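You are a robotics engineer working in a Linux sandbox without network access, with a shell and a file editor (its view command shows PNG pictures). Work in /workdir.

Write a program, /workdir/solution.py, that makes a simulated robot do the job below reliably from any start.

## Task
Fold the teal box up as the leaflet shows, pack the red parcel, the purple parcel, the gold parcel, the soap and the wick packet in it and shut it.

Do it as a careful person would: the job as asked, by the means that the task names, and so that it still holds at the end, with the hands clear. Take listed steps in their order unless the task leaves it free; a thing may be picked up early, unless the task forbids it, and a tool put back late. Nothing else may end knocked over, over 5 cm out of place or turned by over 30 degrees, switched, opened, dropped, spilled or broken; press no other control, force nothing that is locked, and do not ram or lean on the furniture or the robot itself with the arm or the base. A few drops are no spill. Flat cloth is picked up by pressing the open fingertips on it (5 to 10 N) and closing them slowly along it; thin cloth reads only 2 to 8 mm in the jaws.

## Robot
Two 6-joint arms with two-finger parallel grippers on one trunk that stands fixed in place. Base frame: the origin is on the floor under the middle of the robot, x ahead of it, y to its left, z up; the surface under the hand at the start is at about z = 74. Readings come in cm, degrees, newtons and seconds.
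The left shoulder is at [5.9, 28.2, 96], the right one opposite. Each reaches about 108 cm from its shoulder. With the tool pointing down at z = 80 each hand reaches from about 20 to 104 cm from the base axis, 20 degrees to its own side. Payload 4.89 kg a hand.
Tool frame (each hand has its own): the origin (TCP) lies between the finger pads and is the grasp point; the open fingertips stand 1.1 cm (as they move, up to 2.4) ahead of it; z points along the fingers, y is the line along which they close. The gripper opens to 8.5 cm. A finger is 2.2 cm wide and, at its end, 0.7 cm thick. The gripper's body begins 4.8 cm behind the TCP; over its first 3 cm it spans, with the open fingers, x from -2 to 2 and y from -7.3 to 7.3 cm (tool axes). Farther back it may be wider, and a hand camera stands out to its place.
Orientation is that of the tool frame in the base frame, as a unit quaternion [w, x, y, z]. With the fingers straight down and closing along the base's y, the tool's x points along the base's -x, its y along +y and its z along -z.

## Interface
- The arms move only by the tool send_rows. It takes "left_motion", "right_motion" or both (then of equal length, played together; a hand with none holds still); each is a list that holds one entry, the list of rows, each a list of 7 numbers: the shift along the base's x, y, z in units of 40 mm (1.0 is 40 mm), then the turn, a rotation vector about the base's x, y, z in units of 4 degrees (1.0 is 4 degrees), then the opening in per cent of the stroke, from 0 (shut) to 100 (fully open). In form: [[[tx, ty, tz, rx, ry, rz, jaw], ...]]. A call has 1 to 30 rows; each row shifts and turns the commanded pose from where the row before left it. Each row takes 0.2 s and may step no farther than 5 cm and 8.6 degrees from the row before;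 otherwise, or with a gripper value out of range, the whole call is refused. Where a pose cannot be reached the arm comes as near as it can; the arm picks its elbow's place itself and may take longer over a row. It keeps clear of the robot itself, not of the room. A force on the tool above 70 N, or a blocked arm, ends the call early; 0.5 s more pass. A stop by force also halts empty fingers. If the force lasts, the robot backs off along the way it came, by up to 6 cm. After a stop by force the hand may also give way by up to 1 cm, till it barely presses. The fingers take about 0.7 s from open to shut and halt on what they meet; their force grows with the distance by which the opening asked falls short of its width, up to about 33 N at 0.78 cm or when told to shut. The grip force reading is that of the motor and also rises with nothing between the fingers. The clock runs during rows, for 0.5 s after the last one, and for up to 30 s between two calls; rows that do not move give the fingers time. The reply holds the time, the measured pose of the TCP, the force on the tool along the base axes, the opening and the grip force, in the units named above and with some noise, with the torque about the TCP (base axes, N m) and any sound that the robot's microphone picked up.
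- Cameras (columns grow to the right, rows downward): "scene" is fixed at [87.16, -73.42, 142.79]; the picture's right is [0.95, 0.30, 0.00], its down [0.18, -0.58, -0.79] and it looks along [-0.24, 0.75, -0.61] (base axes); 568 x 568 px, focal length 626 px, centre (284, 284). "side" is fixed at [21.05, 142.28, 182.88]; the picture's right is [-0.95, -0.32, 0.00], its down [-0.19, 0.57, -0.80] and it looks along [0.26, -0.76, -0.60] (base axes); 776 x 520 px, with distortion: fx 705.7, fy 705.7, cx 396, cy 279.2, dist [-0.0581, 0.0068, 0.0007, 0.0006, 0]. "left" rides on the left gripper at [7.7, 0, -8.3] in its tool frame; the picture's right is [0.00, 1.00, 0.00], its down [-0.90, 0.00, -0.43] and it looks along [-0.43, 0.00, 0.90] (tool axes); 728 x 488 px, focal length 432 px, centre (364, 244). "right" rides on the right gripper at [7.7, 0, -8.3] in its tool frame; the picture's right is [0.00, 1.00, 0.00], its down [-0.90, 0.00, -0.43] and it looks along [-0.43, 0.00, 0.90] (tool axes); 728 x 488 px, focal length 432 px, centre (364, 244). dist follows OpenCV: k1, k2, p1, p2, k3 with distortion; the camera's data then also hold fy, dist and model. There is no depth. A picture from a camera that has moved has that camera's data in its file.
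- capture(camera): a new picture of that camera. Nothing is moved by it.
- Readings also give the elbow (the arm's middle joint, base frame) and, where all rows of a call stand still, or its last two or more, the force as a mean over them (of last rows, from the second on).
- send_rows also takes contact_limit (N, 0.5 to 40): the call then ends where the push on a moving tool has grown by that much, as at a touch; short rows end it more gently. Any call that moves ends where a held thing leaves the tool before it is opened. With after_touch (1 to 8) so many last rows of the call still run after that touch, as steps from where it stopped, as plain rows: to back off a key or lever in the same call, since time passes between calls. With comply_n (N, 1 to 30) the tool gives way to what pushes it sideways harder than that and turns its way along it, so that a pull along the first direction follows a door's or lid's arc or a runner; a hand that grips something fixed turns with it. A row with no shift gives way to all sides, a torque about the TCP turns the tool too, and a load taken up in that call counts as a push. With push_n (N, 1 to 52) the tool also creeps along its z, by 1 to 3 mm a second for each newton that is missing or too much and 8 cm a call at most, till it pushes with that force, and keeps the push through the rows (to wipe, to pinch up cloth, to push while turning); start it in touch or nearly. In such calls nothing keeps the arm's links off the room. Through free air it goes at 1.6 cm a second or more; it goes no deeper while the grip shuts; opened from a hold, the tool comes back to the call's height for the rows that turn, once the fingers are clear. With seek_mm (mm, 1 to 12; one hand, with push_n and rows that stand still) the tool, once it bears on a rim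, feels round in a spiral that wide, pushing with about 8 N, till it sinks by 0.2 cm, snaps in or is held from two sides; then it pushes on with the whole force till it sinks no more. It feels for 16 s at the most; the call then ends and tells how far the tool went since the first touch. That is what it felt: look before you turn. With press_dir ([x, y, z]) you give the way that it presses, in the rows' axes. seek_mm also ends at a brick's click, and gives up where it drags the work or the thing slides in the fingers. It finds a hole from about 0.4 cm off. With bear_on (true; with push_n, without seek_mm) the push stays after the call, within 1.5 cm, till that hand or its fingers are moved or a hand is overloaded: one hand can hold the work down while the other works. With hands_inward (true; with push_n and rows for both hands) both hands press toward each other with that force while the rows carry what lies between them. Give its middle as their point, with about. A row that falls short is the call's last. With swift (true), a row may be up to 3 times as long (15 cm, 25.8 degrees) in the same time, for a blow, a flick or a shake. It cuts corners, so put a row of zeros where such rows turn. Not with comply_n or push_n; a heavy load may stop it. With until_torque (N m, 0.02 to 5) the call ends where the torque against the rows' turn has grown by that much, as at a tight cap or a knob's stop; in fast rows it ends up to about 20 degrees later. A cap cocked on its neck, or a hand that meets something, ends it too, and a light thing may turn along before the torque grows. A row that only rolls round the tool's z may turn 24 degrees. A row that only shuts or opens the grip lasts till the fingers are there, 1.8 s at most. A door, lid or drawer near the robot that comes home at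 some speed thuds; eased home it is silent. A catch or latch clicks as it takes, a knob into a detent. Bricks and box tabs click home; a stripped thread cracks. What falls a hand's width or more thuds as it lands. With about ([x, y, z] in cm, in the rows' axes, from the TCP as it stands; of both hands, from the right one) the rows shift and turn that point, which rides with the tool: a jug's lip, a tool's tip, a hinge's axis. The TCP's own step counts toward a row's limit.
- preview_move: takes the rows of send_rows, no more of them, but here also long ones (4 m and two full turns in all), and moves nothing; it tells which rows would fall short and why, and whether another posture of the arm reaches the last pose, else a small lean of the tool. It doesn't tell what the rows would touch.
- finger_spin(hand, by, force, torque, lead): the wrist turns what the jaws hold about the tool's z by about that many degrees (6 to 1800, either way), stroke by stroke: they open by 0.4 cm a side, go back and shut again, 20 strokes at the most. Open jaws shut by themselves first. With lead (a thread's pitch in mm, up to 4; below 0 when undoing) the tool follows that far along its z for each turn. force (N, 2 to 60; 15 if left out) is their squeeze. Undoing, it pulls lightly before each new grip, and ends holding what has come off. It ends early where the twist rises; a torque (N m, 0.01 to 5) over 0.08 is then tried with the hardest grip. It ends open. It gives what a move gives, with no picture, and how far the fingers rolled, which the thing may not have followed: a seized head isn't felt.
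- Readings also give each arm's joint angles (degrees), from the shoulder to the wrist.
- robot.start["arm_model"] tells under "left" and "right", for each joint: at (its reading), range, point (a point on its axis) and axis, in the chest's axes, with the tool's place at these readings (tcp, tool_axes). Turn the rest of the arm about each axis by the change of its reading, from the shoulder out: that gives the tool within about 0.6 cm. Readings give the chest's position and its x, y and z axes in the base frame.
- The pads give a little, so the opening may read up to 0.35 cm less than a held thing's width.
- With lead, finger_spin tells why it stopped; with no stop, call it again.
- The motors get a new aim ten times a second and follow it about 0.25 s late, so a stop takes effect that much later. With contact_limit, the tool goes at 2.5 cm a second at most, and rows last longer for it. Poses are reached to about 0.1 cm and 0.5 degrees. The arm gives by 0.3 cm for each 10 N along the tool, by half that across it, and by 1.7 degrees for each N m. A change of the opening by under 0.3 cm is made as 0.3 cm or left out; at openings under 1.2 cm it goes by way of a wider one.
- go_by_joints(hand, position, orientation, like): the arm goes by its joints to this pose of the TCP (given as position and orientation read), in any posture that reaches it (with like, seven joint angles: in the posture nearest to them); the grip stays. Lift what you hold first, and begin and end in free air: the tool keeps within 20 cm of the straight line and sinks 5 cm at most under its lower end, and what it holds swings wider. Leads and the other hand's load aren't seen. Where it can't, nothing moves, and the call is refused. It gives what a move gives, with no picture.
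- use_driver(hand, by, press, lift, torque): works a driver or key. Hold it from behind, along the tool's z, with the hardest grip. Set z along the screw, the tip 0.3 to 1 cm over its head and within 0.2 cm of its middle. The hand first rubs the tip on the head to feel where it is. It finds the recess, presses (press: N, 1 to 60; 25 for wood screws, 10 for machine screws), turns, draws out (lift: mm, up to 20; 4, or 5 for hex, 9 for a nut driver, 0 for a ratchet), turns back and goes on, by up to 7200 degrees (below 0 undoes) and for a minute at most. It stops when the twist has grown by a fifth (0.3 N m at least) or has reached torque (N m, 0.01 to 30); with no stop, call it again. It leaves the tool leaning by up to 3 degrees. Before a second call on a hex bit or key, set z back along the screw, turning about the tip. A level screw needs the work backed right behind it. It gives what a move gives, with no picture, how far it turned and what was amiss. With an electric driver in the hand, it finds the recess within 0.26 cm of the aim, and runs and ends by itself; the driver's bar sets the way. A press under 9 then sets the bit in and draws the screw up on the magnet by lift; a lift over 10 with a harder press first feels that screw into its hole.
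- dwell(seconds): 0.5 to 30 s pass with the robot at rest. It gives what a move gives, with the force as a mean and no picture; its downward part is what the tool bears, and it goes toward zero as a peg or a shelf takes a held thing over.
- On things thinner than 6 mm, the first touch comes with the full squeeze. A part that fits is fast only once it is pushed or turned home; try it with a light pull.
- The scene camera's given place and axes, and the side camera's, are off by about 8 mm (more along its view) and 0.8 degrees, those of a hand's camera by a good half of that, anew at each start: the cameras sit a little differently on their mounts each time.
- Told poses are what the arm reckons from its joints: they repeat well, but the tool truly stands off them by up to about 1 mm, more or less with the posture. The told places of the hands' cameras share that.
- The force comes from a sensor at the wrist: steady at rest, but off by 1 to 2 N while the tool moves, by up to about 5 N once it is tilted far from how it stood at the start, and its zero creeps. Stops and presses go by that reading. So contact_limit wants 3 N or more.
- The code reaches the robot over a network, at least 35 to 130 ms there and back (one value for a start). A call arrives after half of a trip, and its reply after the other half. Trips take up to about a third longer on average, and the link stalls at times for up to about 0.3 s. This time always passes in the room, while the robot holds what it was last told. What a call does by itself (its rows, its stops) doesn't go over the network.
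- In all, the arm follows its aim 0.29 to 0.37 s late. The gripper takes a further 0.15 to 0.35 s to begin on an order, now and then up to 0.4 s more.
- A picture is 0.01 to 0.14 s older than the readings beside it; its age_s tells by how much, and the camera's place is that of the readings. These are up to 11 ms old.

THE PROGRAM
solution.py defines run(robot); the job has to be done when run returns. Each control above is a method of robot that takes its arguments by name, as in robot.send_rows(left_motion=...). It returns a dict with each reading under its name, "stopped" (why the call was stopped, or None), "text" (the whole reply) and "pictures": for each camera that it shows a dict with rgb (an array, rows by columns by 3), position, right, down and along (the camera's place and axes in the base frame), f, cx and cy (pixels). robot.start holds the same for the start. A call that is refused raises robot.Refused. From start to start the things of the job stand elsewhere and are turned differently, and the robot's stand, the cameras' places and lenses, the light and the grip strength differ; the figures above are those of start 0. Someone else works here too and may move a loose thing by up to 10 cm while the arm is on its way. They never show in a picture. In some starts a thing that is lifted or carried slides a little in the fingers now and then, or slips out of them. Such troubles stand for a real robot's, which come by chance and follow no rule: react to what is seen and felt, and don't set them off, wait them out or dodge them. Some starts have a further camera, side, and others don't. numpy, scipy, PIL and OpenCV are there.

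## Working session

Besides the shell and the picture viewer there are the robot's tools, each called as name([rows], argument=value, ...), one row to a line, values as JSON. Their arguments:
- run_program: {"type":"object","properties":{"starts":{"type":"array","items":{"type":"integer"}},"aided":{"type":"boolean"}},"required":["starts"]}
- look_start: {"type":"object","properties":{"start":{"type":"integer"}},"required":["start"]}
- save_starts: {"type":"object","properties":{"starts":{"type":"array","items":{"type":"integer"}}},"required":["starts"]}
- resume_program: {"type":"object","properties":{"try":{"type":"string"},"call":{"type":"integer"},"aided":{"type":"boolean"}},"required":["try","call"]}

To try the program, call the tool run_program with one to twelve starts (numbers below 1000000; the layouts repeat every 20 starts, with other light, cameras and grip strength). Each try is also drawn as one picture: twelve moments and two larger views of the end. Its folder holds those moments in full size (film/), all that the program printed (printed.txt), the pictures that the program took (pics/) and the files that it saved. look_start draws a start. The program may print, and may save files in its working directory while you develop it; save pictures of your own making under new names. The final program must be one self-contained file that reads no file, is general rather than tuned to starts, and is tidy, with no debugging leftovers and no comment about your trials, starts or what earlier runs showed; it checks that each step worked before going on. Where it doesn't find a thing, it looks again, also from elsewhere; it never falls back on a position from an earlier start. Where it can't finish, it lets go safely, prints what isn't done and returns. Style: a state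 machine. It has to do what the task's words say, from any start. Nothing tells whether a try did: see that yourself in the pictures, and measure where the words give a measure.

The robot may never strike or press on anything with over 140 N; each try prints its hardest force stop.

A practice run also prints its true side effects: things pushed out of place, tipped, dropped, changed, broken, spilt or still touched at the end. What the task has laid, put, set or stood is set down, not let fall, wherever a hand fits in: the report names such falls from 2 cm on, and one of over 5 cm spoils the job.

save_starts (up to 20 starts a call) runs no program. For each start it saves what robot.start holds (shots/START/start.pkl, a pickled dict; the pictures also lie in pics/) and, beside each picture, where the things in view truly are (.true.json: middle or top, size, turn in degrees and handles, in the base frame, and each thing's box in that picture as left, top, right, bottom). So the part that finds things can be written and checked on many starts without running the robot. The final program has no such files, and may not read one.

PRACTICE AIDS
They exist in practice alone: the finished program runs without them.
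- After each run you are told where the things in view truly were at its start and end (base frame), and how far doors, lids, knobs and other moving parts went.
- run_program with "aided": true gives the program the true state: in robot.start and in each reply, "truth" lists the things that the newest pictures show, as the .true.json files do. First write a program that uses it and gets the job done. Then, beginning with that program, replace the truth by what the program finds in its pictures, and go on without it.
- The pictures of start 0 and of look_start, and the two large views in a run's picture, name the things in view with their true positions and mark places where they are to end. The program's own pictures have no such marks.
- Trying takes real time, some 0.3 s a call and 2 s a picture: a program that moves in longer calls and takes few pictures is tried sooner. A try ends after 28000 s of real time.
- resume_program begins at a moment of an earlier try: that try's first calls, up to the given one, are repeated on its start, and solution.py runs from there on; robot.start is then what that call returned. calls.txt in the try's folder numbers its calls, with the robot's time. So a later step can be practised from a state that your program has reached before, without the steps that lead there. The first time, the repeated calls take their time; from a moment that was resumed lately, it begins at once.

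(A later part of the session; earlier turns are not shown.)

```bash
cd /workdir && sed -n 1,520p solution.py
```

```text
"""Fold the teal mailer box, pack five things in it and shut it.

Lengths are in cm, angles in degrees, forces in N.  Moves are written in the
box frame: its origin is on the table under the middle of the box floor, u runs
along the front wall away from the robot, v runs toward the lid and z is up.
"""
import collections
import contextlib
import math
import re

import cv2
import numpy as np
from scipy.optimize import least_squares
from scipy.spatial.transform import Rotation

LEFT, RIGHT = HANDS = ('left', 'right')
X, Y, Z = np.eye(3)
TABLE = 74.0
TRIES = 4


class Trouble(Exception):
    """A step did not do what it should."""


class OutOfReach(Trouble):
    """An arm fell short of a pose."""


# --------------------------------------------------------------------- geometry

def vec(*parts):
    return np.array(parts, float)


def unit(v):
    return np.asarray(v, float) / np.linalg.norm(v)


def cos_sin(angle):
    return math.cos(math.radians(angle)), math.sin(math.radians(angle))


def rot(axis, angle):
    return Rotation.from_rotvec(unit(axis) * math.radians(angle)).as_matrix()


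def wrap(angle, period=360):
    return (angle + period / 2) % period - period / 2


def down(yaw=0, tilt=0, toward=0):
    """Tool pointing down, rolled by yaw, its tip then swung toward a bearing."""
    bearing = vec(*cos_sin(toward), 0)
    return rot(np.cross(bearing, Z), tilt) @ rot(Z, yaw) @ np.diag([-1., 1., -1.])


class Frame:
    """An upright frame, given by its origin and yaw in the base frame."""

    def __init__(self, origin, yaw):
        self.origin, self.yaw, self.axes = np.array(origin, float), yaw, rot(Z, yaw)

    def to_base(self, points):
        return self.origin + np.asarray(points, float) @ self.axes.T

    def from_base(self, points):
        return (np.asarray(points, float) - self.origin) @ self.axes


# ------------------------------------------------------------------ the gripper

STROKE = 8.5
TIP = vec(0, 0, 2.36)
SHUT_FINGERS = np.array([[x, y * half, z] for x in (-1.1, 1.1) for y in (-1, 1)
                         for half, z in ((0.7, 2.36), (1.5, 1.46))])


def tip_length(opening):
    """How far the fingertips stand ahead of the TCP."""
    return float(np.interp(opening, [0, 2, 4, 6, 8.5], [2.36, 2.33, 2.15, 1.85, 1.15]))


def fingertip(opening, side):
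    """Corners of one open fingertip in the tool frame."""
    return np.array([[x, side * (opening / 2 + y), tip_length(opening)]
                     for x in (-1.1, 1.1) for y in (0, 0.7)])


def at(point, turn, offset=TIP, opening=0):
    """Waypoint that puts the tool point `offset` on `point`."""
    return np.asarray(point, float) - turn @ offset, turn, opening


def touching(point, normal, turn, gap=0):
    """Waypoint that rests the shut fingers on a plane, centred on `point`."""
    depth = np.max(-((SHUT_FINGERS - TIP) @ turn.T) @ normal)
    return at(point + normal * (depth + gap), turn)


def shifted(waypoint, shift):
    return (waypoint[0] + np.asarray(shift, float), *waypoint[1:])


def between(start, waypoints, step, swing):
    """The waypoints, with as many others put in as keep each shift and turn within step and swing."""
    (position, turn, _), path = start, []
    for goal, goal_turn, opening in waypoints:
        shift, twist = goal - position, Rotation.from_matrix(goal_turn @ turn.T).as_rotvec()
        count = math.ceil(max(1, np.linalg.norm(shift) / step, np.degrees(np.linalg.norm(twist)) / swing))
        path += [(position + shift * share, Rotation.from_rotvec(twist * share).as_matrix() @ turn, opening)
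                 for share in np.arange(1, count + 1) / count]
        position, turn = goal, goal_turn
    return path


# --------------------------------------------------------------------- the arms

SHOULDERS = {LEFT: vec(6, 42, 96), RIGHT: vec(6, -42, 96)}
WRIST, REACH = 26, 90


def overreach(hand, tips, turn):
    """By how much the wrist would lie beyond the arm's easy reach (base frame)."""
    return np.linalg.norm(tips - WRIST * turn[:, 2] - SHOULDERS[hand], axis=-1) - REACH


def cramp(hand, tips, turn):
    """By how much the forearm's end would come nearer to the shoulder than the elbow can fold (base frame)."""
    x, y, z = (tips - WRIST * turn[:, 2] - SHOULDERS[hand]).T
    bearing = np.arctan2(y, x) + np.sign(SHOULDERS[hand][1]) * np.arcsin(13.4 / np.hypot(x, y).clip(13.4))
    cos, sin = np.cos(bearing), np.sin(bearing)
    pitch = np.arctan2(turn[0, 2] * cos + turn[1, 2] * sin, -turn[2, 2])
    return 20 - np.hypot(x * cos + y * sin - 10 * np.cos(pitch), z - 10 * np.sin(pitch))


class Arms:
    """Turns waypoints (position, turn, opening) in the box frame into rows."""

    GIVE = 0.034

    def __init__(self, robot):
        self.robot, self.reading = robot, robot.start
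        self.frame = Frame((0, 0, 0), 0)
        self.aims, self.openings, self.clicks = {}, {}, 0
        for hand in HANDS:
            self.settle(hand)
            width = min(STROKE, self.reading[hand + '_grip_width'])
            self.openings[hand] = width if width > 0.3 else 0

    def measured(self, hand):
        w, x, y, z = self.reading[hand + '_orientation']
        return (np.array(self.reading[hand + '_position'], float),
                Rotation.from_quat([x, y, z, w]).as_matrix())

    def settle(self, hand):
        """Take the measured pose as the one that the next rows start from."""
        self.aims[hand] = self.measured(hand)

    def position(self, hand):
        return self.frame.from_base(self.measured(hand)[0])

    def tip(self, hand):
        position, turn = self.measured(hand)
        return self.frame.from_base(position + turn @ TIP)

    def grips(self, hand):
        return self.openings[hand] > 3 and self.reading[hand + '_grip_force'] > 1

    def aim(self, hand, shift=(0, 0, 0)):
        position, turn = self.aims[hand]
        return self.frame.from_base(position) + shift, self.frame.axes.T @ turn, self.openings[hand]

    def force(self, hand):
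        force = self.reading.get(hand + '_mean force') or self.reading[hand + '_force']
        return self.frame.axes.T @ np.array(force, float)

    def leaning(self, hand, waypoint, pivot=TIP):
        """The waypoint, leant about a tool point toward or away from the shoulder as far as the arm needs."""
        position, turn, opening = waypoint
        point = position + turn @ pivot
        axis = np.cross(point - self.frame.from_base(SHOULDERS[hand]), Z)
        for strain, lean in ((overreach, 1), (cramp, -1)):
            for _ in range(40):
                if strain(hand, self.frame.to_base(position + turn @ TIP), self.frame.axes @ turn) < 0:
                    break
                position, turn, _ = at(point, rot(axis, lean) @ turn, pivot)
        return position, turn, opening

    def poses(self, hand, path, step, swing):
        path = [self.leaning(hand, waypoint) for waypoint in between(self.aim(hand), path, step, swing)]
        return between(self.aim(hand), path, 4.9, 8.5)

    def rows(self, hand, poses):
        rows = []
        for position, turn, opening in poses:
            position, turn = self.frame.to_base(position), self.frame.axes @ turn
            last_position, last_turn = self.aims[hand]
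            twist = Rotation.from_matrix(turn @ last_turn.T).as_rotvec(degrees=True)
            jaw = np.clip(100 * opening / STROKE, 0, 100)
            rows.append([float(value) for value in (*(position - last_position) / 4, *twist / 4, jaw)])
            self.aims[hand], self.openings[hand] = (position, turn), opening
        return rows

    def go(self, paths, step=4.5, swing=8.0, wait=0.0, carrying=False, **options):
        """Play the paths {hand: waypoints} together; tell whether a touch or a slip ended them."""
        poses = {hand: self.poses(hand, path, step, swing) for hand, path in paths.items()}
        count = max(map(len, poses.values())) + round(wait / 0.2)
        poses = {hand: path + path[-1:] * (count - len(path)) for hand, path in poses.items()}
        done = 0
        while done < count:
            motions = {hand + '_motion': [self.rows(hand, path[done:done + 30])] for hand, path in poses.items()}
            self.reading = self.robot.send_rows(**motions, **options)
            stop, text = self.reading['stopped'], self.reading['text']
            self.clicks += sum(line.count('click') for line in text.split('\n') if line.startswith('heard'))
            if stop or 'out of reach' in text or 'push_n' in options:
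                for hand in paths:
                    self.settle(hand)
            if not stop:
                if 'out of reach' in text:
                    raise OutOfReach('a pose is out of reach')
                done += 30
            elif 'held thing' in stop and not carrying:
                row = re.search(r'row (\d+)', stop)
                done += max(1, int(row.group(1)) - 1) if row else 30
            elif 'held thing' in stop or 'as was asked' in stop:
                return True
            else:
                raise Trouble(stop)
        return False

    def move(self, hand, *waypoints, **options):
        return self.go({hand: waypoints}, **options)

    def travel(self, paths, **options):
        """Move through free air and come to rest."""
        stopped = self.go(paths, wait=0.4, **options)
        for hand in paths:
            self.settle(hand)
        return stopped


# -------------------------------------------------------------------- the blank

CARD = 0.28
SIDES = {'far': 1, 'near': -1}


class Panel:
    """A stiff part of the blank, as it lies flat: it leaves its hinge along `out`."""

    def __init__(self, parent, out, hinge, outline):
        self.parent, self.outline = parent, np.array(outline, float)
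        self.out = vec(*out, 0)
        self.hinge = self.out * hinge + Z * CARD / 2
        self.length = max(self.outline @ out) - hinge

    def point(self, along, radius):
        """A point of the outer face: its u or v along the hinge, and its distance from the hinge."""
        return self.hinge * (1, 1, 0) + self.out * radius + np.abs(np.cross(self.out, Z)) * along


def both_halves(half):
    return half + [(-u, v) for u, v in reversed(half)]


def blank_panels():
    panels = {
        'floor': Panel(None, (0, 1), 0, both_halves([(12.2, -10.15), (12.2, 10.16)])),
        'front': Panel('floor', (0, -1), 10.15, both_halves([(12.3, -10.15), (12.3, -15.05)])),
        'top': Panel('front', (0, -1), 15.05, both_halves([(11.9, -15.05), (11.9, -15.76)])),
        'inner': Panel('top', (0, -1), 15.76, both_halves(
            [(11.9, -15.76), (11.6, -20.47), (8.5, -20.47), (8.3, -20.82), (5.3, -20.82), (5.1, -20.47)])),
        'back': Panel('floor', (0, 1), 10.16, both_halves([(12.15, 10.16), (12.15, 15.04)])),
        'lid': Panel('back', (0, 1), 15.04, both_halves([(11.84, 15.04), (11.84, 34.3)])),
        'flap': Panel('lid', (0, 1), 34.3, both_halves([(11.3, 34.3), (10.2, 38.42)])),
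    }
    for name, sign in SIDES.items():
        def half(*outline):
            return [(sign * u, v) for u, v in outline]
        side = name + ' side'
        panels[side] = Panel('floor', (sign, 0), 12.2,
                             half((12.2, -9.75), (17.05, -9.75), (17.05, 9.75), (12.2, 9.75)))
        panels[name + ' front ear'] = Panel(side, (0, -1), 9.75, half(
            (12.45, -9.75), (16.9, -9.75), (16.9, -14.1), (15.85, -15.85), (12.45, -15.85)))
        panels[name + ' back ear'] = Panel(side, (0, 1), 9.75, half(
            (12.45, 9.75), (16.9, 9.75), (16.9, 13.7), (15.9, 15.45), (12.45, 15.45)))
        panels[name + ' wing'] = Panel('lid', (sign, 0), 11.84, half(
            (11.84, 15.7), (13.0, 15.95), (14.0, 16.9), (15.0, 18.3), (15.9, 20.2), (15.9, 32.05), (11.84, 33.65)))
    return panels


PANELS = blank_panels()


def panel_poses(folds):
    """Turn and shift of each panel for the fold angles {panel: angle}."""
    poses = {None: (np.eye(3), np.zeros(3))}
    for name, panel in PANELS.items():
        turn, shift = poses[panel.parent]
        if folds.get(name):
            fold = rot(np.cross(panel.out, Z), folds[name])
            turn, shift = turn @ fold, shift + turn @ (panel.hinge - fold @ panel.hinge)
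        poses[name] = turn, shift
    return poses


# ----------------------------------------------------------------------- seeing

def is_teal(rgb):
    red, green, blue = cv2.split(rgb)
    return (red < 0.7 * green) & (blue > 0.75 * green - 7) & (blue < 1.25 * green) & (green - red > 10)


def warm_tones(rgb):
    """Yellow to white pixels, how pale each is, and how pale the wood is."""
    red, green, blue = cv2.split(rgb)
    warm = (green > 0.5 * red) & (green < 1.05 * red) & (blue < 0.95 * green) & (red > 35)
    paleness = blue / (red + 1)
    return warm, paleness, max(0.62, np.median(paleness[warm]) if warm.any() else 0)


def is_wood(rgb):
    """Warm pixels of the usual paleness, or paler where the picture is burnt out, and lighter than the grippers."""
    warm, paleness, wood = warm_tones(rgb)
    red = rgb[..., 0]
    palest = wood + (1 - wood) * np.where(red > 248, 0.75, 0.5)
    light = red > 0.36 * np.percentile(red[warm], 80) if warm.any() else False
    return warm & light & (paleness > 0.65 * wood) & (paleness < palest)


class Picture:
    """A picture and its camera; `mount` is the shift and turn by which the camera's told place is off."""

    def __init__(self, data, mount):
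        self.rgb = cv2.GaussianBlur(np.asarray(data['rgb'], np.float32), (0, 0), 0.8)
        self.position = np.array(data['position'], float)
        self.axes = np.array([data['right'], data['down'], data['along']], float)
        self.focal, self.centre, self.mount = data['f'], vec(data['cx'], data['cy']) - 0.5, mount
        self.size = self.rgb.shape[:2]
        self.teal, self.wood = is_teal(self.rgb), is_wood(self.rgb)
        self.votes = np.where(self.teal, 1, np.where(self.wood, -1, -0.2)).astype(np.float32)

    def pose(self):
        turn = Rotation.from_rotvec(self.mount[3:], degrees=True).as_matrix()
        return self.position + self.mount[:3] @ self.axes, turn.T @ self.axes

    def project(self, points):
        position, axes = self.pose()
        local = (points - position) @ axes.T
        return self.centre + self.focal * local[..., :2] / np.maximum(local[..., 2:], 1)

    def on_level(self, pixels, height):
        """Where the rays through the pixels reach that height."""
        position, axes = self.pose()
        flat = (np.asarray(pixels, float) - self.centre) / self.focal
        rays = flat @ axes[:2] + axes[2]
        return position + rays * (height - position[2]) / np.minimum(rays[..., 2:], -0.05)

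    def shows(self, pixels, margin):
        return np.all((pixels >= margin) & (pixels < vec(*self.size[::-1]) - margin), axis=-1)


def opened(mask, size):
    """The mask without its specks and threads."""
    return cv2.morphologyEx(np.uint8(mask), cv2.MORPH_OPEN, np.ones((size, size), np.uint8))


def blobs(mask, gap):
    """Contours of the mask with its gaps closed; specks beside a much larger part are left out."""
    _, parts, stats, _ = cv2.connectedComponentsWithStats(np.uint8(mask))
    areas = np.float32(stats[parts, cv2.CC_STAT_AREA] * (parts > 0))
    largest = cv2.dilate(areas, np.ones((2 * gap + 1, 2 * gap + 1), np.uint8))
    kept = np.uint8(areas > np.maximum(0, 0.03 * largest - 15))
    joined = cv2.morphologyEx(kept, cv2.MORPH_CLOSE, cv2.getStructuringElement(cv2.MORPH_ELLIPSE, (gap, gap)))
    return cv2.findContours(joined, cv2.RETR_EXTERNAL, cv2.CHAIN_APPROX_SIMPLE)[0]


def sample(image, pixels):
    """The image's values at a table of pixels; zero outside it."""
    pixels = np.asarray(pixels, np.float32)
    return cv2.remap(np.asarray(image, np.float32), pixels[..., 0], pixels[..., 1], cv2.INTER_LINEAR)


def rim_points(spacing=0.5):
    """Pairs of points, low and high, along the rims of all panels: panel, place, and the way the rim runs."""
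    points = []
    for name, panel in PANELS.items():
        for start, end in zip(panel.outline, np.roll(panel.outline, -1, axis=0)):
            count = int(np.linalg.norm(end - start) / spacing)
            points += [(name, [*(start + (end - start) * (k + 0.5) / count), height], [*unit(end - start), 0])
                       for k in range(count) for height in (0, CARD)]
    return map(np.array, zip(*points))


def is_cut(name, place):
    """Whether a rim point lies on a cut edge, which is brown, rather than on a crease."""
    return all(cv2.pointPolygonTest(np.float32(panel.outline), tuple(place[:2]), True) < -0.02
               for other, panel in PANELS.items() if other != name)


def face_points(spacing=2.3):
    """Points spread evenly over all panels: panel and place."""
    points = [(name, (u, v, CARD)) for name, panel in PANELS.items()
              for u in np.arange(-7, 8) * spacing for v in np.arange(-20, 39, spacing)
              if cv2.pointPolygonTest(np.float32(panel.outline), (u, v), False) > 0]
    return map(np.array, zip(*points))


RIM_PANELS, RIM_PLACES, RIM_WAYS = rim_points()
RIM_CUT = np.array(list(map(is_cut, RIM_PANELS, RIM_PLACES)))
RIM_TWINS = np.arange(len(RIM_PANELS)) ^ 1
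FACE_PANELS, FACE_PLACES = face_points()


class Box:
    """Where the box stands and how far its panels are folded."""

    def __init__(self, x, y):
        self.values = {'x': x, 'y': y, 'yaw': 0.0, **dict.fromkeys(PANELS, 0.0)}

    def frame(self):
        return Frame((self.values['x'], self.values['y'], TABLE), self.values['yaw'])

    def folded(self, names, points):
        """Box-frame places of points that are given on the flat blank."""
        folded = np.zeros_like(points)
        for name, (turn, shift) in panel_poses(self.values).items():
            folded[names == name] = points[names == name] @ turn.T + shift
        return folded

    def surface(self):
        """Box-frame points all over the box."""
        return np.vstack([self.folded(RIM_PANELS, RIM_PLACES)[::6], self.folded(FACE_PANELS, FACE_PLACES)])

    def corners(self, heights=(0, CARD / 2, CARD)):
        """Base-frame corners of every panel, layer by layer."""
        frame, poses = self.frame(), panel_poses(self.values)
        return [frame.to_base(np.insert(panel.outline, 2, height, axis=1) @ poses[name][0].T + poses[name][1])
                for name, panel in PANELS.items() for height in heights]

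    def silhouette(self, picture):
        mask = np.zeros(picture.size, np.uint8)
        for corners in self.corners():
            cv2.fillPoly(mask, [np.int32(np.round(picture.project(corners) * 8))], 1, shift=3)
        return cv2.morphologyEx(mask, cv2.MORPH_CLOSE, np.ones((3, 3), np.uint8))

    def search(self, pictures, span, swing):
        """Shift and turn the box, by up to span and swing, to where it covers the most teal."""
        faces = self.folded(FACE_PANELS, FACE_PLACES)
        for span, step, swing, turn in ((span, 2, swing, 6), (3, 0.6, 6, 1.5)):
            steps = np.arange(-span, span + 0.1, step)
            origins = self.frame().origin + np.array([(x, y, 0) for x in steps for y in steps])
            options = []
            for yaw in self.values['yaw'] + np.arange(-swing, swing + 0.1, turn):
                points = origins[:, None] + faces @ rot(Z, yaw).T
                scores = sum(sample(picture.votes, picture.project(points)).sum(axis=1) for picture in pictures)
                options.append((scores.max(), *origins[scores.argmax()][:2], yaw))
            self.values.update(zip(('x', 'y', 'yaw'), max(options)[1:]))

    def scan(self, pictures, name):
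        """Set one fold to the angle at which the box covers the most teal; if in doubt, leave it."""
        def score(angle):
            self.values[name] = angle
            cover = sum(np.sum(self.silhouette(picture) * picture.votes) for picture in pictures)
            return cover - 6 * abs(angle - expected)

        expected = self.values[name]
        self.values[name] = max([expected, *range(0, 121, 5)], key=score)

    def ear_angle(self, picture, name):
        """How far an ear is turned in, from the line that its cut edge draws across the teal; 0 if there is none."""
        start, end = PANELS[name].outline[1:3]
        edge = np.insert(np.linspace(start, end, 16)[4:], 2, CARD / 2, axis=1)

        def contrast(angle):
            turn, shift = panel_poses({**self.values, name: angle})[name]
            lines = (edge + Z * vec(-0.4, 0, 0.4)[:, None, None]) @ turn.T + shift
            before, on, after = sample(picture.teal, picture.project(self.frame().to_base(lines))).mean(axis=1)
            return min(before, after) - on

        angles = np.arange(50, 126)
        contrasts = np.array(list(map(contrast, angles)))
        return angles[contrasts > 0.8 * contrasts.max()].mean() if contrasts.max() > 0.35 else 0

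    def outline_matches(self, picture, reach):
        """Rim points on the silhouette, their normals, the teal edges along these, and how many are in view."""
        frame = self.frame()
        places = frame.to_base(self.folded(RIM_PANELS, RIM_PLACES))
        pixels = picture.project(places)
        ways = picture.project(frame.to_base(self.folded(RIM_PANELS, RIM_PLACES + 0.1 * RIM_WAYS))) - pixels
        normals = ways[:, ::-1] * (1, -1) / (np.linalg.norm(ways, axis=1, keepdims=True) + 1e-9)

        def along(image, offsets):
            return sample(image, pixels[:, None] + normals[:, None] * offsets[..., None])

        silhouette = self.silhouette(picture)
        normals *= np.where(np.diff(along(silhouette, vec(-3, 3))) > 0, -1, 1)
        cover = along(silhouette, vec(-6, -3, 2.5, 5, 8))
        outermost = np.sum((pixels - pixels[RIM_TWINS]) * normals, axis=1) >= 0
        averted = np.sum((places - places[RIM_TWINS]) * (picture.position - places), axis=1) < 0
        teal_rim = np.where(RIM_CUT & averted, RIM_TWINS, RIM_TWINS ^ 1)
        pixels = pixels[teal_rim]
        hidden = along(picture.teal | picture.wood, vec(-6, -4)).max(axis=1) < 0.5
        in_view = (np.all(cover[:, :2] > 0.9, axis=1) & np.all(cover[:, 2:] < 0.1, axis=1)
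                   & outermost & ~hidden & picture.shows(pixels, 8))

        offsets = np.arange(-reach - 4, reach + 5.0)
        runs = np.lib.stride_tricks.sliding_window_view(along(picture.teal, offsets) > 0.5, 8, axis=1)
        ends = np.where(runs[..., :4].all(axis=2) & ~runs[..., 4:].any(axis=2), offsets[3:-4] + 0.5, np.inf)
        nearest = ends[np.arange(len(ends)), np.abs(ends).argmin(axis=1)]
        found = in_view & np.isfinite(nearest)
        nearest = np.where(found, nearest, 0)

        colours = along(picture.rgb, nearest[:, None] + np.arange(-4, 5.0))
        contrast = colours[:, :1] - colours[:, -1:]
        inside = np.sum((colours - colours[:, -1:]) * contrast, axis=2) / (np.sum(contrast ** 2, axis=2) + 1e-6)
        edges = pixels + normals * (nearest + np.clip(inside, 0, 1).sum(axis=1) - 4.5)[:, None]
        return teal_rim[found], normals[found], edges[found], in_view.sum()
```

```bash
cd /workdir && sed -n 520,1040p solution.py
```

```text
        return teal_rim[found], normals[found], edges[found], in_view.sum()

    def fit(self, pictures, folds=(), mounts=()):
        """Move box, folds and mounts till the outline lies on the teal edges; give the share of it that does."""
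        def misses(state):
            self.values.update(zip(names, state))
            for mount, part in zip(mounts, state[len(names):].reshape(-1, 6)):
                mount[:] = part
            places = self.frame().to_base(self.folded(RIM_PANELS, RIM_PLACES))
            return np.concatenate([np.sum((picture.project(places[found]) - edges) * normals, axis=1)
                                   for picture, (found, normals, edges, _) in zip(pictures, matches)])

        folds = [name for name in PANELS if name in folds or abs(self.values[name]) > 5]
        names = ['x', 'y', 'yaw', *folds]
        state = np.concatenate([[self.values[name] for name in names], *mounts])
        expected = np.concatenate([state[:len(names)], np.zeros(6 * len(mounts))])
        stiffness = 1 / vec(0.6, 0.6, 1.5, *[5] * len(folds), *[0.5] * 6 * len(mounts)) ** 2
        for reach in (24, 14, 8, 5, 4):
            matches = [self.outline_matches(picture, reach) for picture in pictures]
            for _ in range(3):
                miss = misses(state)
                slopes = np.array([misses(state + nudge) - miss for nudge in 0.01 * np.eye(len(state))]) / 0.01
                weighted = slopes * 0.2 / (1 + (4 * miss / reach) ** 2) ** 2
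                state = state - np.linalg.solve(weighted @ slopes.T + np.diag(stiffness),
                                                weighted @ miss + stiffness * (state - expected))
            miss = misses(state)
        return np.sum(np.abs(miss) < 2.5) / max(60, sum(match[3] for match in matches))


# -------------------------------------------------------------------- the items

def is_red(rgb):
    red, green, blue = cv2.split(rgb)
    return (red - green > 0.25 * red + 12) & (np.abs(blue - green - 3) < 0.33 * (red - green))


def is_red_patch(rgb):
    return opened(is_red(rgb), 5)


def is_purple_patch(rgb):
    red, green, blue = cv2.split(rgb)
    return opened((red - green > 0.12 * red + 8) & (blue - green > 0.6 * (red - green)), 3)


def is_yellow(rgb):
    warm, paleness, wood = warm_tones(rgb)
    return warm & (paleness < wood * np.where(rgb[..., 0] > 248, 0.72, 0.58))


def is_washed_yellow(rgb):
    """Yellow that a glare has paled: it still has less blue to its green than the wood."""
    warm, blueness = warm_tones(rgb)[0], rgb[..., 2] / (rgb[..., 1] + 1)
    wood = max(0.7, np.percentile(blueness[warm], 25) if warm.any() else 0)
    return opened(warm & (blueness < 0.86 * wood), 3)


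def without_cast(rgb):
    """The picture, tinted so that the table has the colour of pale wood."""
    wood = rgb[is_wood(rgb)]
    return rgb * np.float32((1.11, 1, 0.79) / np.median(wood / wood[:, 1:2], axis=0)) if len(wood) > 2000 else rgb


def is_label(rgb):
    """Thin red strokes, faint on a white ground or strong on a shaded one, that are no part of a red patch."""
    even = without_cast(rgb)
    ground = cv2.morphologyEx(even, cv2.MORPH_CLOSE, np.ones((11, 11), np.uint8)) + 1
    red, green, blue = cv2.split(1 - even / ground)
    paleness = ground.min(axis=2) / ground.max(axis=2)
    reddish = (red > 0.3 * green) & (green - red > 0.025) & (np.abs(blue - green) < 0.03 + 0.2 * green)
    faint = reddish & (green > 0.08) & (paleness > 0.78) & (ground[..., 1] > 70)
    strong = is_red(even) & (green > 0.25) & (paleness > 0.55)
    patches = cv2.dilate(opened(is_red(rgb), 11), np.ones((61, 61), np.uint8)) > 0
    return (faint | strong) & ~patches


BEARINGS = np.array([cos_sin(angle) for angle in range(0, 360, 10)])
CORNERS = np.array([(x, y, z) for z in (-1, 1) for x in (-1, 1) for y in (-1, 1)])
ROUNDING = 0.4
LENGTH, WIDTH, HEIGHT = range(3)
Sighting = collections.namedtuple('Sighting', 'misfit place yaw picture outline')


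def extent(points):
    """How far a flat shape stretches toward each bearing."""
    return (points @ BEARINGS.T).max(axis=0)


class Item:
    """A thing to pack.

    The fingers take it across its length or width, and hold it without crushing it if they shut
    by `squeeze` beyond that.  `shown` is the block that its colours fill, from its top down.
    """

    def __init__(self, name, size, colours, slot, across, squeeze, shown=None):
        self.name, self.size, self.colours, self.shown = name, vec(*size), colours, vec(*shown or size)
        self.slot, self.across, self.squeeze = vec(*slot, CARD), across, squeeze
        self.grip = size[across] - squeeze
        self.place, self.yaw, self.laid = None, 0, False

    def sightings(self, picture, level=0):
        """Blobs of the item's colours, each taken for the item lying flat that far above the table."""
        top, (camera, _) = TABLE + level + self.size[2], picture.pose()
        corners = (CORNERS * (self.shown / 2 - ROUNDING))[:4, :2]
        shrink = (camera[2] - top) / (camera[2] - top + self.shown[2])

        def misses(pose, seen):
            x, y, yaw, swell = pose
            upper = (x, y) + corners @ rot(Z, yaw)[:2, :2].T
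            lower = camera[:2] + (upper - camera[:2]) * shrink
            return extent(np.vstack([upper, lower])) + ROUNDING + swell - seen

        gap, found = int(0.8 * picture.focal / (camera[2] - top)) | 1, []
        for contour in (blob for colour in self.colours for blob in blobs(colour(picture.rgb), gap)):
            outline = cv2.convexHull(contour)[:, 0]
            hull = np.float32(picture.on_level(outline, top)[:, :2])
            middle, sides, angle = cv2.minAreaRect(hull)
            if picture.shows(outline, 2).all() and 0.35 < np.prod(sides) / np.prod(self.shown[:2]) < 2.5:
                best = min((least_squares(misses, vec(*middle, angle + turn, 0), args=(extent(hull),), loss='soft_l1',
                                          f_scale=0.1) for turn in (0, 90)), key=lambda fit: fit.cost)
                x, y, yaw, swell = best.x
                misfit = np.abs(best.fun).mean() + 0.3 * max(0, abs(swell) - 0.2)
                found.append(Sighting(misfit, vec(x, y, TABLE + level), yaw, picture, outline))
        return found

    def lie(self, sightings):
        """The item's middle and axes, however it has come to lie, from its outlines seen from several places.

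        Foil mirrors what is round it, so an outline may be that of the whole block or just of its upper face.
        """
        corners = CORNERS * np.maximum(0, self.shown / 2 - ROUNDING)

        def misses(pose):
            turn, gaps = Rotation.from_rotvec(pose[3:]).as_matrix(), []
            upright = np.abs(turn[2]).argmax()
            for *_, picture, outline in sightings:
                pixels = picture.project(pose[:3] + corners @ turn.T)
                scale = math.dist(picture.position, pose[:3]) / picture.focal
                face, block = ((extent(shape) - extent(outline)) * scale + ROUNDING
                               for shape in (pixels[CORNERS[:, upright] * turn[2, upright] > 0], pixels))
                gaps.extend(np.maximum(0, face) + np.minimum(0, block) + 0.1 * block)
            return gaps

        guesses = [(self.yaw, pitch, roll) for pitch in (-40, 0, 40) for roll in (-30, 30, 90)]
        best = min((least_squares(misses, [*self.place + Z * 3, *turn], loss='soft_l1', f_scale=0.1)
                    for turn in Rotation.from_euler('ZYX', guesses, degrees=True).as_rotvec()),
                   key=lambda fit: fit.cost)
        axes = Rotation.from_rotvec(best.x[3:]).as_matrix()
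        axes *= np.sign(axes[2, HEIGHT])
        return best.x[:3] - axes[:, HEIGHT] * (self.size[2] - self.shown[2]) / 2, axes

    def footprint(self):
        return Frame(self.place, self.yaw).to_base(
            np.array([(-1, -1, 0), (1, -1, 0), (1, 1, 0), (-1, 1, 0)]) * self.size / 2)


def packing_list():
    parcel, packet, yellows = (9.8, 4.8, 3.4), (6.5, 4.0, 3.0), [is_yellow, is_washed_yellow]
    return [Item('red parcel', parcel, [is_red_patch], (7, -2.15), WIDTH, 0.2),
            Item('purple parcel', parcel, [is_purple_patch], (0, -2.15), WIDTH, 0.2),
            Item('gold parcel', parcel, yellows, (-7, -2.15), WIDTH, 0.2),
            Item('soap', packet, yellows, (4.5, 5.85), LENGTH, 0.3),
            Item('wick packet', packet, [is_label], (-4.5, 5.85), LENGTH, 0.3, shown=(6.15, 3.65, 0))]


# ------------------------------------------------------------ room on the table

class Room:
    """A plan of the table: where it is, and what stands on it besides the things of the job."""

    CORNER, CELL, SHAPE = vec(10, -110), 0.5, (440, 260)

    def __init__(self, pictures, box, items):
        rows, columns = np.indices(self.SHAPE)
        points = np.dstack([*(self.CORNER[:, None, None] + self.CELL * np.array([columns, rows])),
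                            np.full(self.SHAPE, TABLE)])
        wood = np.any([sample(picture.wood, picture.project(points)) > 0.9 for picture in pictures], axis=0)
        own = self.drawn(box.corners() + [item.footprint() for item in items])
        free = wood | (self.distances(own) < 1.6)
        _, parts = cv2.connectedComponents(opened(free, 7))
        column, row = np.int32(self.cells(box.frame().origin))
        bare = opened(wood & (parts == parts[row, column]), 3)
        table = cv2.fillConvexPoly(np.zeros(self.SHAPE, np.uint8), cv2.convexHull(cv2.findNonZero(bare)), 1)
        self.inland = self.distances(table == 0)
        beyond = points[..., 0] > box.values['x'] + 10
        self.fixtures = opened(((self.inland > 4) | beyond) & ~free, 3) > 0

    def cells(self, points):
        return (points[..., :2] - self.CORNER) / self.CELL

    def drawn(self, outlines):
        mask = np.zeros(self.SHAPE, np.uint8)
        for outline in outlines:
            cv2.fillPoly(mask, [np.int32(np.round(self.cells(outline)))], 1)
        return mask > 0

    def distances(self, mask):
        return cv2.distanceTransform(np.uint8(~mask), cv2.DIST_L2, 5) * self.CELL

    def best_shift(self, box, items, stages, least_gain):
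        """The shift of the box (base frame) that best gives the stages, the first above all, their reach and room."""
        frame, steps = box.frame(), np.arange(-12, 12.1, 1)
        shifts = np.array([(x, y, 0) for x in steps for y in steps])
        clearance = self.distances(self.fixtures | self.drawn([item.footprint() for item in items]))

        def least(plan, points, share=1.0):
            return sample(plan, self.cells(frame.to_base(points) + share * shifts[:, None])).min(axis=1)

        cost = 0.1 * np.linalg.norm(shifts, axis=1) + least_gain * shifts.any(axis=1)
        for share in (0.25, 0.5, 0.75, 1.0):
            cost += 2 * np.maximum(0, 1.5 - least(clearance, box.surface(), share))
        for stage, weight in zip(stages, (1, 0.3)):
            for hand, spot, turn in stage['reach']:
                pose = hand, frame.to_base(spot) + shifts, frame.axes @ turn
                cost += weight * (np.maximum(0, overreach(*pose)) + 0.5 * np.maximum(0, cramp(*pose) + 3))
            for lines, plan in ((stage['room'], clearance), (stage['late room'], self.distances(self.fixtures))):
                for start, end in lines:
                    lack = np.maximum(0, 3 - least(plan, np.linspace((*start, 0), (*end, 0), 12)))
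                    cost += weight * 0.7 * (lack + lack ** 3)
            cost += weight * np.maximum(0, 4 - least(self.inland, np.array([(*spot, 0) for spot in stage['support']])))
        return shifts[cost.argmin()]


# ------------------------------------------------------ where the fingers touch

FRONT_HINGE = -10.15
LID_LENGTH = 24.25
FRONT_LENGTH = 10.3
STRADDLE, STRADDLING, SHUTTING = 4.2, down(0, 25, -90), down(-90, 25, -90)


def on_panel(name, along, radius, folds, turn, gap=0):
    """Shut fingers on the outer face of a panel."""
    fold, shift = panel_poses(folds)[name]
    return touching(fold @ PANELS[name].point(along, radius) + shift, -fold[:, 2], turn, gap)


def edge_at(hinge, out, length, angle):
    """The lower corner of the free edge of a panel that is raised by that angle."""
    c, s = cos_sin(angle)
    return hinge + out * (length * c + CARD / 2 * s) + Z * (length * s + CARD / 2 * (1 - c))


def behind_edge(hinge, out, length, angle, turn, gap=0):
    """Shut, upright fingers with their side against a raised panel's edge."""
    edge = edge_at(hinge, out, length, angle)
    return at(edge + out * (1.1 + gap) - Z * min(1.4, edge[2] - 0.2), turn)


def on_ear(side, end, angle):
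    """Shut fingers on the outer face of an ear; they rise as it folds, to keep its side wall upright."""
    c, s = cos_sin(angle)
    along, outward = vec(-side * s, end * c, 0), vec(side * c, end * s, 0)
    spot = vec(side * 12.25, end * 9.75, np.interp(angle, [15, 100], [0.9, 2.4])) + along * 4.2
    return at(spot + outward * (1.1 * abs(c) + 1.4 * abs(s) + CARD / 2), down())


def on_inner_wall(u, slope, radius, turn, gap=0):
    """Shut fingers on the inner wall, which leaves the top of the upright front wall at that slope."""
    c, s = cos_sin(slope)
    hinge = vec(u, FRONT_HINGE + np.interp(slope, [-90, 0, 90], [0.7, 0.5, 0]),
                np.interp(slope, [-90, 0, 90], [5.04, 5.2, 5.5]))
    return touching(hinge + vec(0, c, s) * radius, vec(0, -s, c), turn, CARD / 2 + gap)


def lid_folds(back, lid, wing=0):
    return {'back': back, 'lid': lid, 'near wing': wing}


def on_lid(u, lid, gap=0):
    return on_panel('lid', u, 14, lid_folds(90, lid), SHUTTING, gap)


def straddle_turn(lid):
    """Tool turn that sets one open finger on the half-shut lid and the other beside its far edge."""
    fold, _ = panel_poses(lid_folds(90, lid))['lid']
    along, fingers = fold[:, 1], STRADDLING[:, 2]
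    closing = 3.5 * X + 1.5 * fold[:, 2]
    closing = unit(closing - along * (closing @ fingers) / (along @ fingers))
    return np.column_stack([np.cross(closing, fingers), closing, fingers])


def straddling(back, lid, radius, u, turn, gap=0):
    """Open fingers astride the lid's far edge: one on its outer face, the other's inner side at u."""
    fold, shift = panel_poses(lid_folds(back, lid))['lid']
    hinge, along, outward = fold @ PANELS['lid'].point(0, 0) + shift, fold[:, 1], -fold[:, 2]
    upper, outer = (fingertip(STRADDLE, side * np.sign(turn[0, 1])) @ turn.T for side in (-1, 1))
    position = (hinge + outward * (gap - (upper @ outward).min()) + X * (u - outer[:, 0].min())
                + along * (radius - (upper @ along).mean()))
    return position, turn, STRADDLE


# ------------------------------------------------------------- what the hands do

CAMERA = vec(7.7, 0, -8.3)
DOWNWARD = [0, 0, -1]
GRIP_DEPTH = 1.7
OTHER = {LEFT: RIGHT, RIGHT: LEFT}


def raised(waypoint, surface, least=8.5):
    """The waypoint, with the fingertips lifted to the least height and clear of the surface points."""
    tip = waypoint[0] + waypoint[1] @ TIP
    aside = np.linalg.norm(surface[:, :2] - tip[:2], axis=1)
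    height = max(least, tip[2], np.max(surface[:, 2] + 3.4 - 2 * np.maximum(0, aside - 9)))
    return shifted(waypoint, Z * (height - tip[2]))


class Hands:
    """The moves that the steps are made of."""

    def __init__(self, robot):
        self.robot, self.arms = robot, Arms(robot)
        self.mounts = {hand: np.zeros(6) for hand in HANDS}
        self.box, self.items = Box(68, 0), packing_list()
        self.holding, self.over_table = dict.fromkeys(HANDS), dict.fromkeys(HANDS, 0.15)

    def picture(self, hand):
        return Picture(self.robot.capture(camera=hand)['pictures'][hand], self.mounts[hand])

    def view(self, hand, camera, turn):
        """Waypoint with the camera at that place, or as near it as can see the same."""
        return self.arms.leaning(hand, at(camera, turn, CAMERA), CAMERA + Z * camera[2])

    def hover(self, hand, point, turn, distance, opening):
        return self.arms.leaning(hand, at(point, turn, Z * distance, opening), Z * distance)

    def route(self, hand, *goals, least=8.5):
        """Waypoints that rise, pass round the other hand and by the goals, and come down to the last one."""
        start, held = self.arms.aim(hand), self.holding[OTHER[hand]]
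        middle, (_, turn, opening) = (start[0] + goals[0][0]) / 2, goals[0]
        if held is not None and start[0][0] * goals[0][0][0] < -25:
            middle[:2] = 0, held[1] + (17 if hand == LEFT else -14)
            goals = (middle, turn, opening), *goals
        elif start[1][:, 0] @ turn[:, 0] < -0.4:
            goals = (middle, down(), opening), *goals
        surface = np.vstack([self.box.surface(), *(self.arms.frame.from_base(item.footprint()) + Z * item.size[2]
                                                   for item in self.items if item.place is not None)])
        return [raised(waypoint, surface, least) for waypoint in (start, *between(start, goals, 4, 7))] + [goals[-1]]

    def fly(self, goals):
        for hand in goals:
            self.release(hand)
        self.arms.travel({hand: self.route(hand, goal) for hand, goal in goals.items()})

    def land(self, hand, goal, guard=4.0):
        """Fly to the goal, feeling for anything in the way over the last part; give the force read in free air."""
        self.fly({hand: shifted(goal, Z * guard)})
        free = self.arms.force(hand)
        if self.arms.move(hand, goal, contact_limit=6):
            raise Trouble('the %s hand met something on its way down' % hand)
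        return free

    def park(self, *hands):
        spots = {LEFT: vec(-6, 46, 26), RIGHT: vec(-6, -30, 20)}
        self.fly({hand: at(spots[hand], down()) for hand in hands})

    def press(self, hand, spot, turn, force, guard=4.0, **options):
        """Set the shut fingers on a spot and press straight down."""
        free = self.land(hand, touching(spot, Z, turn, 0.5), guard)
        self.arms.move(hand, self.arms.aim(hand), wait=1.2, push_n=force, press_dir=DOWNWARD, **options)
        self.holding[hand] = spot
        return self.arms.force(hand) - free

    def hold(self, hand, spot, turn, force=30, guard=4.0):
        """Keep the box down on the table with one hand."""
        push = self.press(hand, spot, turn, force, guard, bear_on=True)
        self.arms.move(hand, self.arms.aim(hand, Arms.GIVE * push * (1, 1, 0)),
                       wait=0.8, push_n=force, press_dir=DOWNWARD, bear_on=True)
        if abs(self.arms.position(hand)[2] - touching(spot, Z, turn)[0][2]) > 0.6:
            raise Trouble('the %s hand does not rest on the box' % hand)

    def holds(self, hand, spot):
        return self.holding[hand] is not None and np.allclose(self.holding[hand], spot)

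    def check_holds(self):
        for hand, spot in self.holding.items():
            if spot is not None and np.linalg.norm(self.arms.tip(hand) - spot) > 3:
                raise Trouble('the box has moved under the %s hand' % hand)

    def drag(self, hand, spot, turn, shift, force):
        """Slide a thing over the table under the fingertips, which creep over it by a fifth of the way."""
        self.press(hand, spot, turn, force)
        self.arms.move(hand, self.arms.aim(hand, 1.2 * shift), step=0.5, push_n=force, press_dir=DOWNWARD)
        self.release(hand)

    def release(self, hand):
        if self.holding[hand] is not None:
            self.holding[hand] = None
            self.arms.travel({hand: [self.arms.aim(hand, Z * 3)]}, step=1.5)

    def pick_up_edge(self, hand, hinge, out, length, turn, along, rise, push):
        """Get a finger under the edge of a flat panel.

        One open finger feels for the table and glides up to the edge just clear of it, since it would
        judder if it rubbed; beyond the table's edge it keeps to the level that it felt before.  It lifts
        the edge by friction while the hand rolls, so that the other finger stays low and can slip under.
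        Gives that finger's turn, tool point and place on the hinge, and the panel's length as felt.
        """
        opening, bias, frame = 2.5, 4, self.arms.frame
        half = opening / 2 + 0.7
        roll = math.degrees(math.asin(rise / (2 * half)))
        if cramp(hand, frame.to_base(hinge + out * length), frame.axes @ rot(np.cross(along, Z), roll) @ turn) > -1:
            along = -along
        face, side = -1.1 * np.sign(turn[:, 0] @ out), np.sign(turn[:, 1] @ along)
        lifter, prop = (vec(face, sign * side * half, tip_length(opening)) for sign in (1, -1))
        lifting = rot(np.cross(out, along), bias) @ turn

        def lifter_at(radius, height, share=0):
            return at(hinge + out * radius + along * half + Z * height,
                      rot(np.cross(along, Z), roll * share) @ lifting, lifter, opening)

        def feel(waypoint):
            if self.arms.move(hand, waypoint, step=0.3, wait=0.4, contact_limit=35):
                raise Trouble('the %s hand is stuck at the edge of the card' % hand)
            return self.arms.position(hand) + lifting @ lifter - hinge

        free = self.land(hand, lifter_at(length + 0.8, 0.7))
        ground = feel(lifter_at(length + 0.8, -0.25))[2]
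        if (self.arms.force(hand) - free)[2] > 2.5:
            self.over_table[hand] = np.clip(ground + 0.04, 0.1, 0.23)
        else:
            ground = self.over_table[hand]
        feel(lifter_at(length + 0.8, ground + 0.02))
        felt = feel(lifter_at(length - push, ground + 0.02)) @ out
        self.arms.move(hand, *(lifter_at(math.sqrt(felt ** 2 - (rise * share) ** 2) - push, rise * share, share)
                               for share in (0.25, 0.5, 0.75, 1)), step=0.3, wait=0.4)
        propping = rot(np.cross(along, Z), roll) @ rot(np.cross(out, along), -bias / 2) @ turn
        under = hinge + out * (math.sqrt(felt ** 2 - rise ** 2) - push) - along * half + Z * ground
        self.arms.move(hand, at(under, propping, prop, opening), step=0.3, swing=3, wait=0.4)
        return (propping, prop, opening), hinge - along * half, felt

    def fold_short(self, hand, name, spot, turn, along, top, wait, radius, rise):
        """Raise a short panel from the table and bend it on to `top`, since it springs half way back."""
        panel, now = PANELS[name], self.box.values[name]
        hinge, out = panel.point(spot, 0), panel.out
        if now < 25:
            (propping, prop, opening), root, felt = self.pick_up_edge(
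                hand, hinge, out, panel.length * cos_sin(now)[0], turn, along, rise, 0.4)
            felt /= cos_sin(now)[0]
            path = [at(edge_at(root, out, felt, angle) - Z * 0.9 - out * np.interp(angle, [30, 60], [0.4, 0]),
                       propping, prop, opening) for angle in (15, 20, 25, 30, 35, 40, 50)]
            now = 50
        else:
            now = min(now, 80)
            self.land(hand, behind_edge(hinge, out, panel.length, now, turn, 1.2))
            path = []
        path += [behind_edge(hinge, out, panel.length, angle, turn) for angle in range(30, 91, 10) if angle > now]
        path += [on_panel(name, spot, np.interp(angle, [90, 130], [panel.length - 1.2, radius]), {name: angle}, turn)
                 for angle in [*range(100, round(top), 10), top] if angle > 90]
        self.arms.move(hand, *path, step=0.7, wait=wait)
        back = [on_panel(name, spot, radius + 0.5, {name: angle}, turn) for angle in (140, 120, 100) if angle < top]
        clear = behind_edge(hinge, out, panel.length, 70 if top > 120 else 35, turn)
        self.arms.travel({hand: [*back, clear, shifted(clear, Z * 4)]}, step=1.2)

    def raise_long(self, hand, hinge, out, length, now, turn, depth):
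        """Raise the far edge of a long run of panels from where it is now to 50 degrees."""
        if now < 9:
            (turn, finger, opening), hinge, length = self.pick_up_edge(
                hand, hinge, out, length * cos_sin(now)[0], turn, X, 0.9, 0.3)
            length, first = length / cos_sin(now)[0], 0
        else:
            finger, opening, first = TIP - 1.1 * X * np.sign(turn[:, 0] @ out), 0, min(40, now - 4)
        path = []
        for angle in (4, 6, 8, 11, 14, 17, 20, 25, 30, 35, 40, 50):
            edge = edge_at(hinge, out, length - 0.1, angle) - out * np.interp(angle, [15, 30], [0.3, 0])
            lean = rot(np.cross(Z, out), 25 if first else np.interp(angle, [5, 17.5], [0, 25]))
            if angle >= first and edge[2] > depth + 0.2:
                path.append(at(edge, lean @ turn, finger - Z * depth, opening))
        if first:
            self.land(hand, shifted(path[0], out * 2.5))
        self.arms.move(hand, *path, step=0.8)

    def fold_ear(self, hand, side, end, top):
        """Bend an ear in and on to `top`, since it springs back."""
        self.land(hand, on_ear(side, end, -55), guard=5)
        self.arms.move(hand, *(on_ear(side, end, angle) for angle in [*range(-40, top, 15), top]), step=1, wait=6.4)
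        back = [on_ear(side, end, angle) for angle in (130, 110, 90, 70, 55)]
        self.arms.travel({hand: [*back, shifted(back[-1], Z * 4)]}, step=1.5)

    def take(self, hand, item, tips, turn, grip, guard):
        """Feel the way in till the fingertips stand on either side of the item, and close them."""
        in_box = np.all(np.abs(tips[:2]) < 12)
        gripping = at(tips, turn, Z * tip_length(grip), grip + (1.2 if in_box else 2))
        self.arms.travel({hand: [shifted(gripping, -guard * turn[:, 2])]})
        if self.arms.move(hand, gripping, contact_limit=4):
            raise Trouble('the fingers met something beside the %s' % item.name)
        item.laid = False
        self.arms.move(hand, (*gripping[:2], grip), wait=0.8)
        self.check_grip(hand, item)

    def check_grip(self, hand, item):
        if not self.arms.grips(hand):
            raise Trouble('the %s is not in the fingers' % item.name)

    def set_down(self, hand, item, place, turn):
        """Carry the held item low to a place and lower it till it touches; tell whether it got all the way."""
        arms = self.arms
        start, held, opening = arms.aim(hand)
        rest, tip = place + Z * (item.size[2] - GRIP_DEPTH), Z * tip_length(opening)
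        drawn_in = vec(min(start[0], 12), *start[1:]), held, opening
        item.place = None
        path = self.route(hand, drawn_in, at(rest + Z * 5.5, turn, tip, opening), least=4)
        item.place = arms.frame.to_base(start * (1, 1, 0))
        if not arms.travel({hand: path}, carrying=True):
            arms.move(hand, at(rest - Z * 0.5, turn, tip, opening), contact_limit=4, carrying=True)
        here = arms.position(hand) + turn @ tip
        overrun = 0 if arms.grips(hand) else min(0.5, 8 / math.dist(start, here))
        item.place = arms.frame.to_base((here + overrun * (start - here)) * (1, 1, 0))
        self.check_grip(hand, item)
        return here[2] < rest[2] + 0.7

    def lay_flat(self, hand, item, middle, axes, place):
        """Take an item as it lies and lay it flat; one that can only be held by top and bottom is tipped over."""
        across, face = np.argmin(np.abs(axes[2]) + (item.size > 7) + Z * 0.2), axes[:, HEIGHT]
        grip, closing = item.size[across] - item.squeeze, axes[:, across] * np.sign(axes[1, across])
        sideways = unit(np.cross(face + Z, closing))
        turn = np.column_stack([sideways, closing, np.cross(sideways, closing)])
        self.fly({hand: self.hover(hand, middle, turn, 12, grip + 2)})
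        self.take(hand, item, middle - Z * 0.3, turn, grip, guard=7)
```

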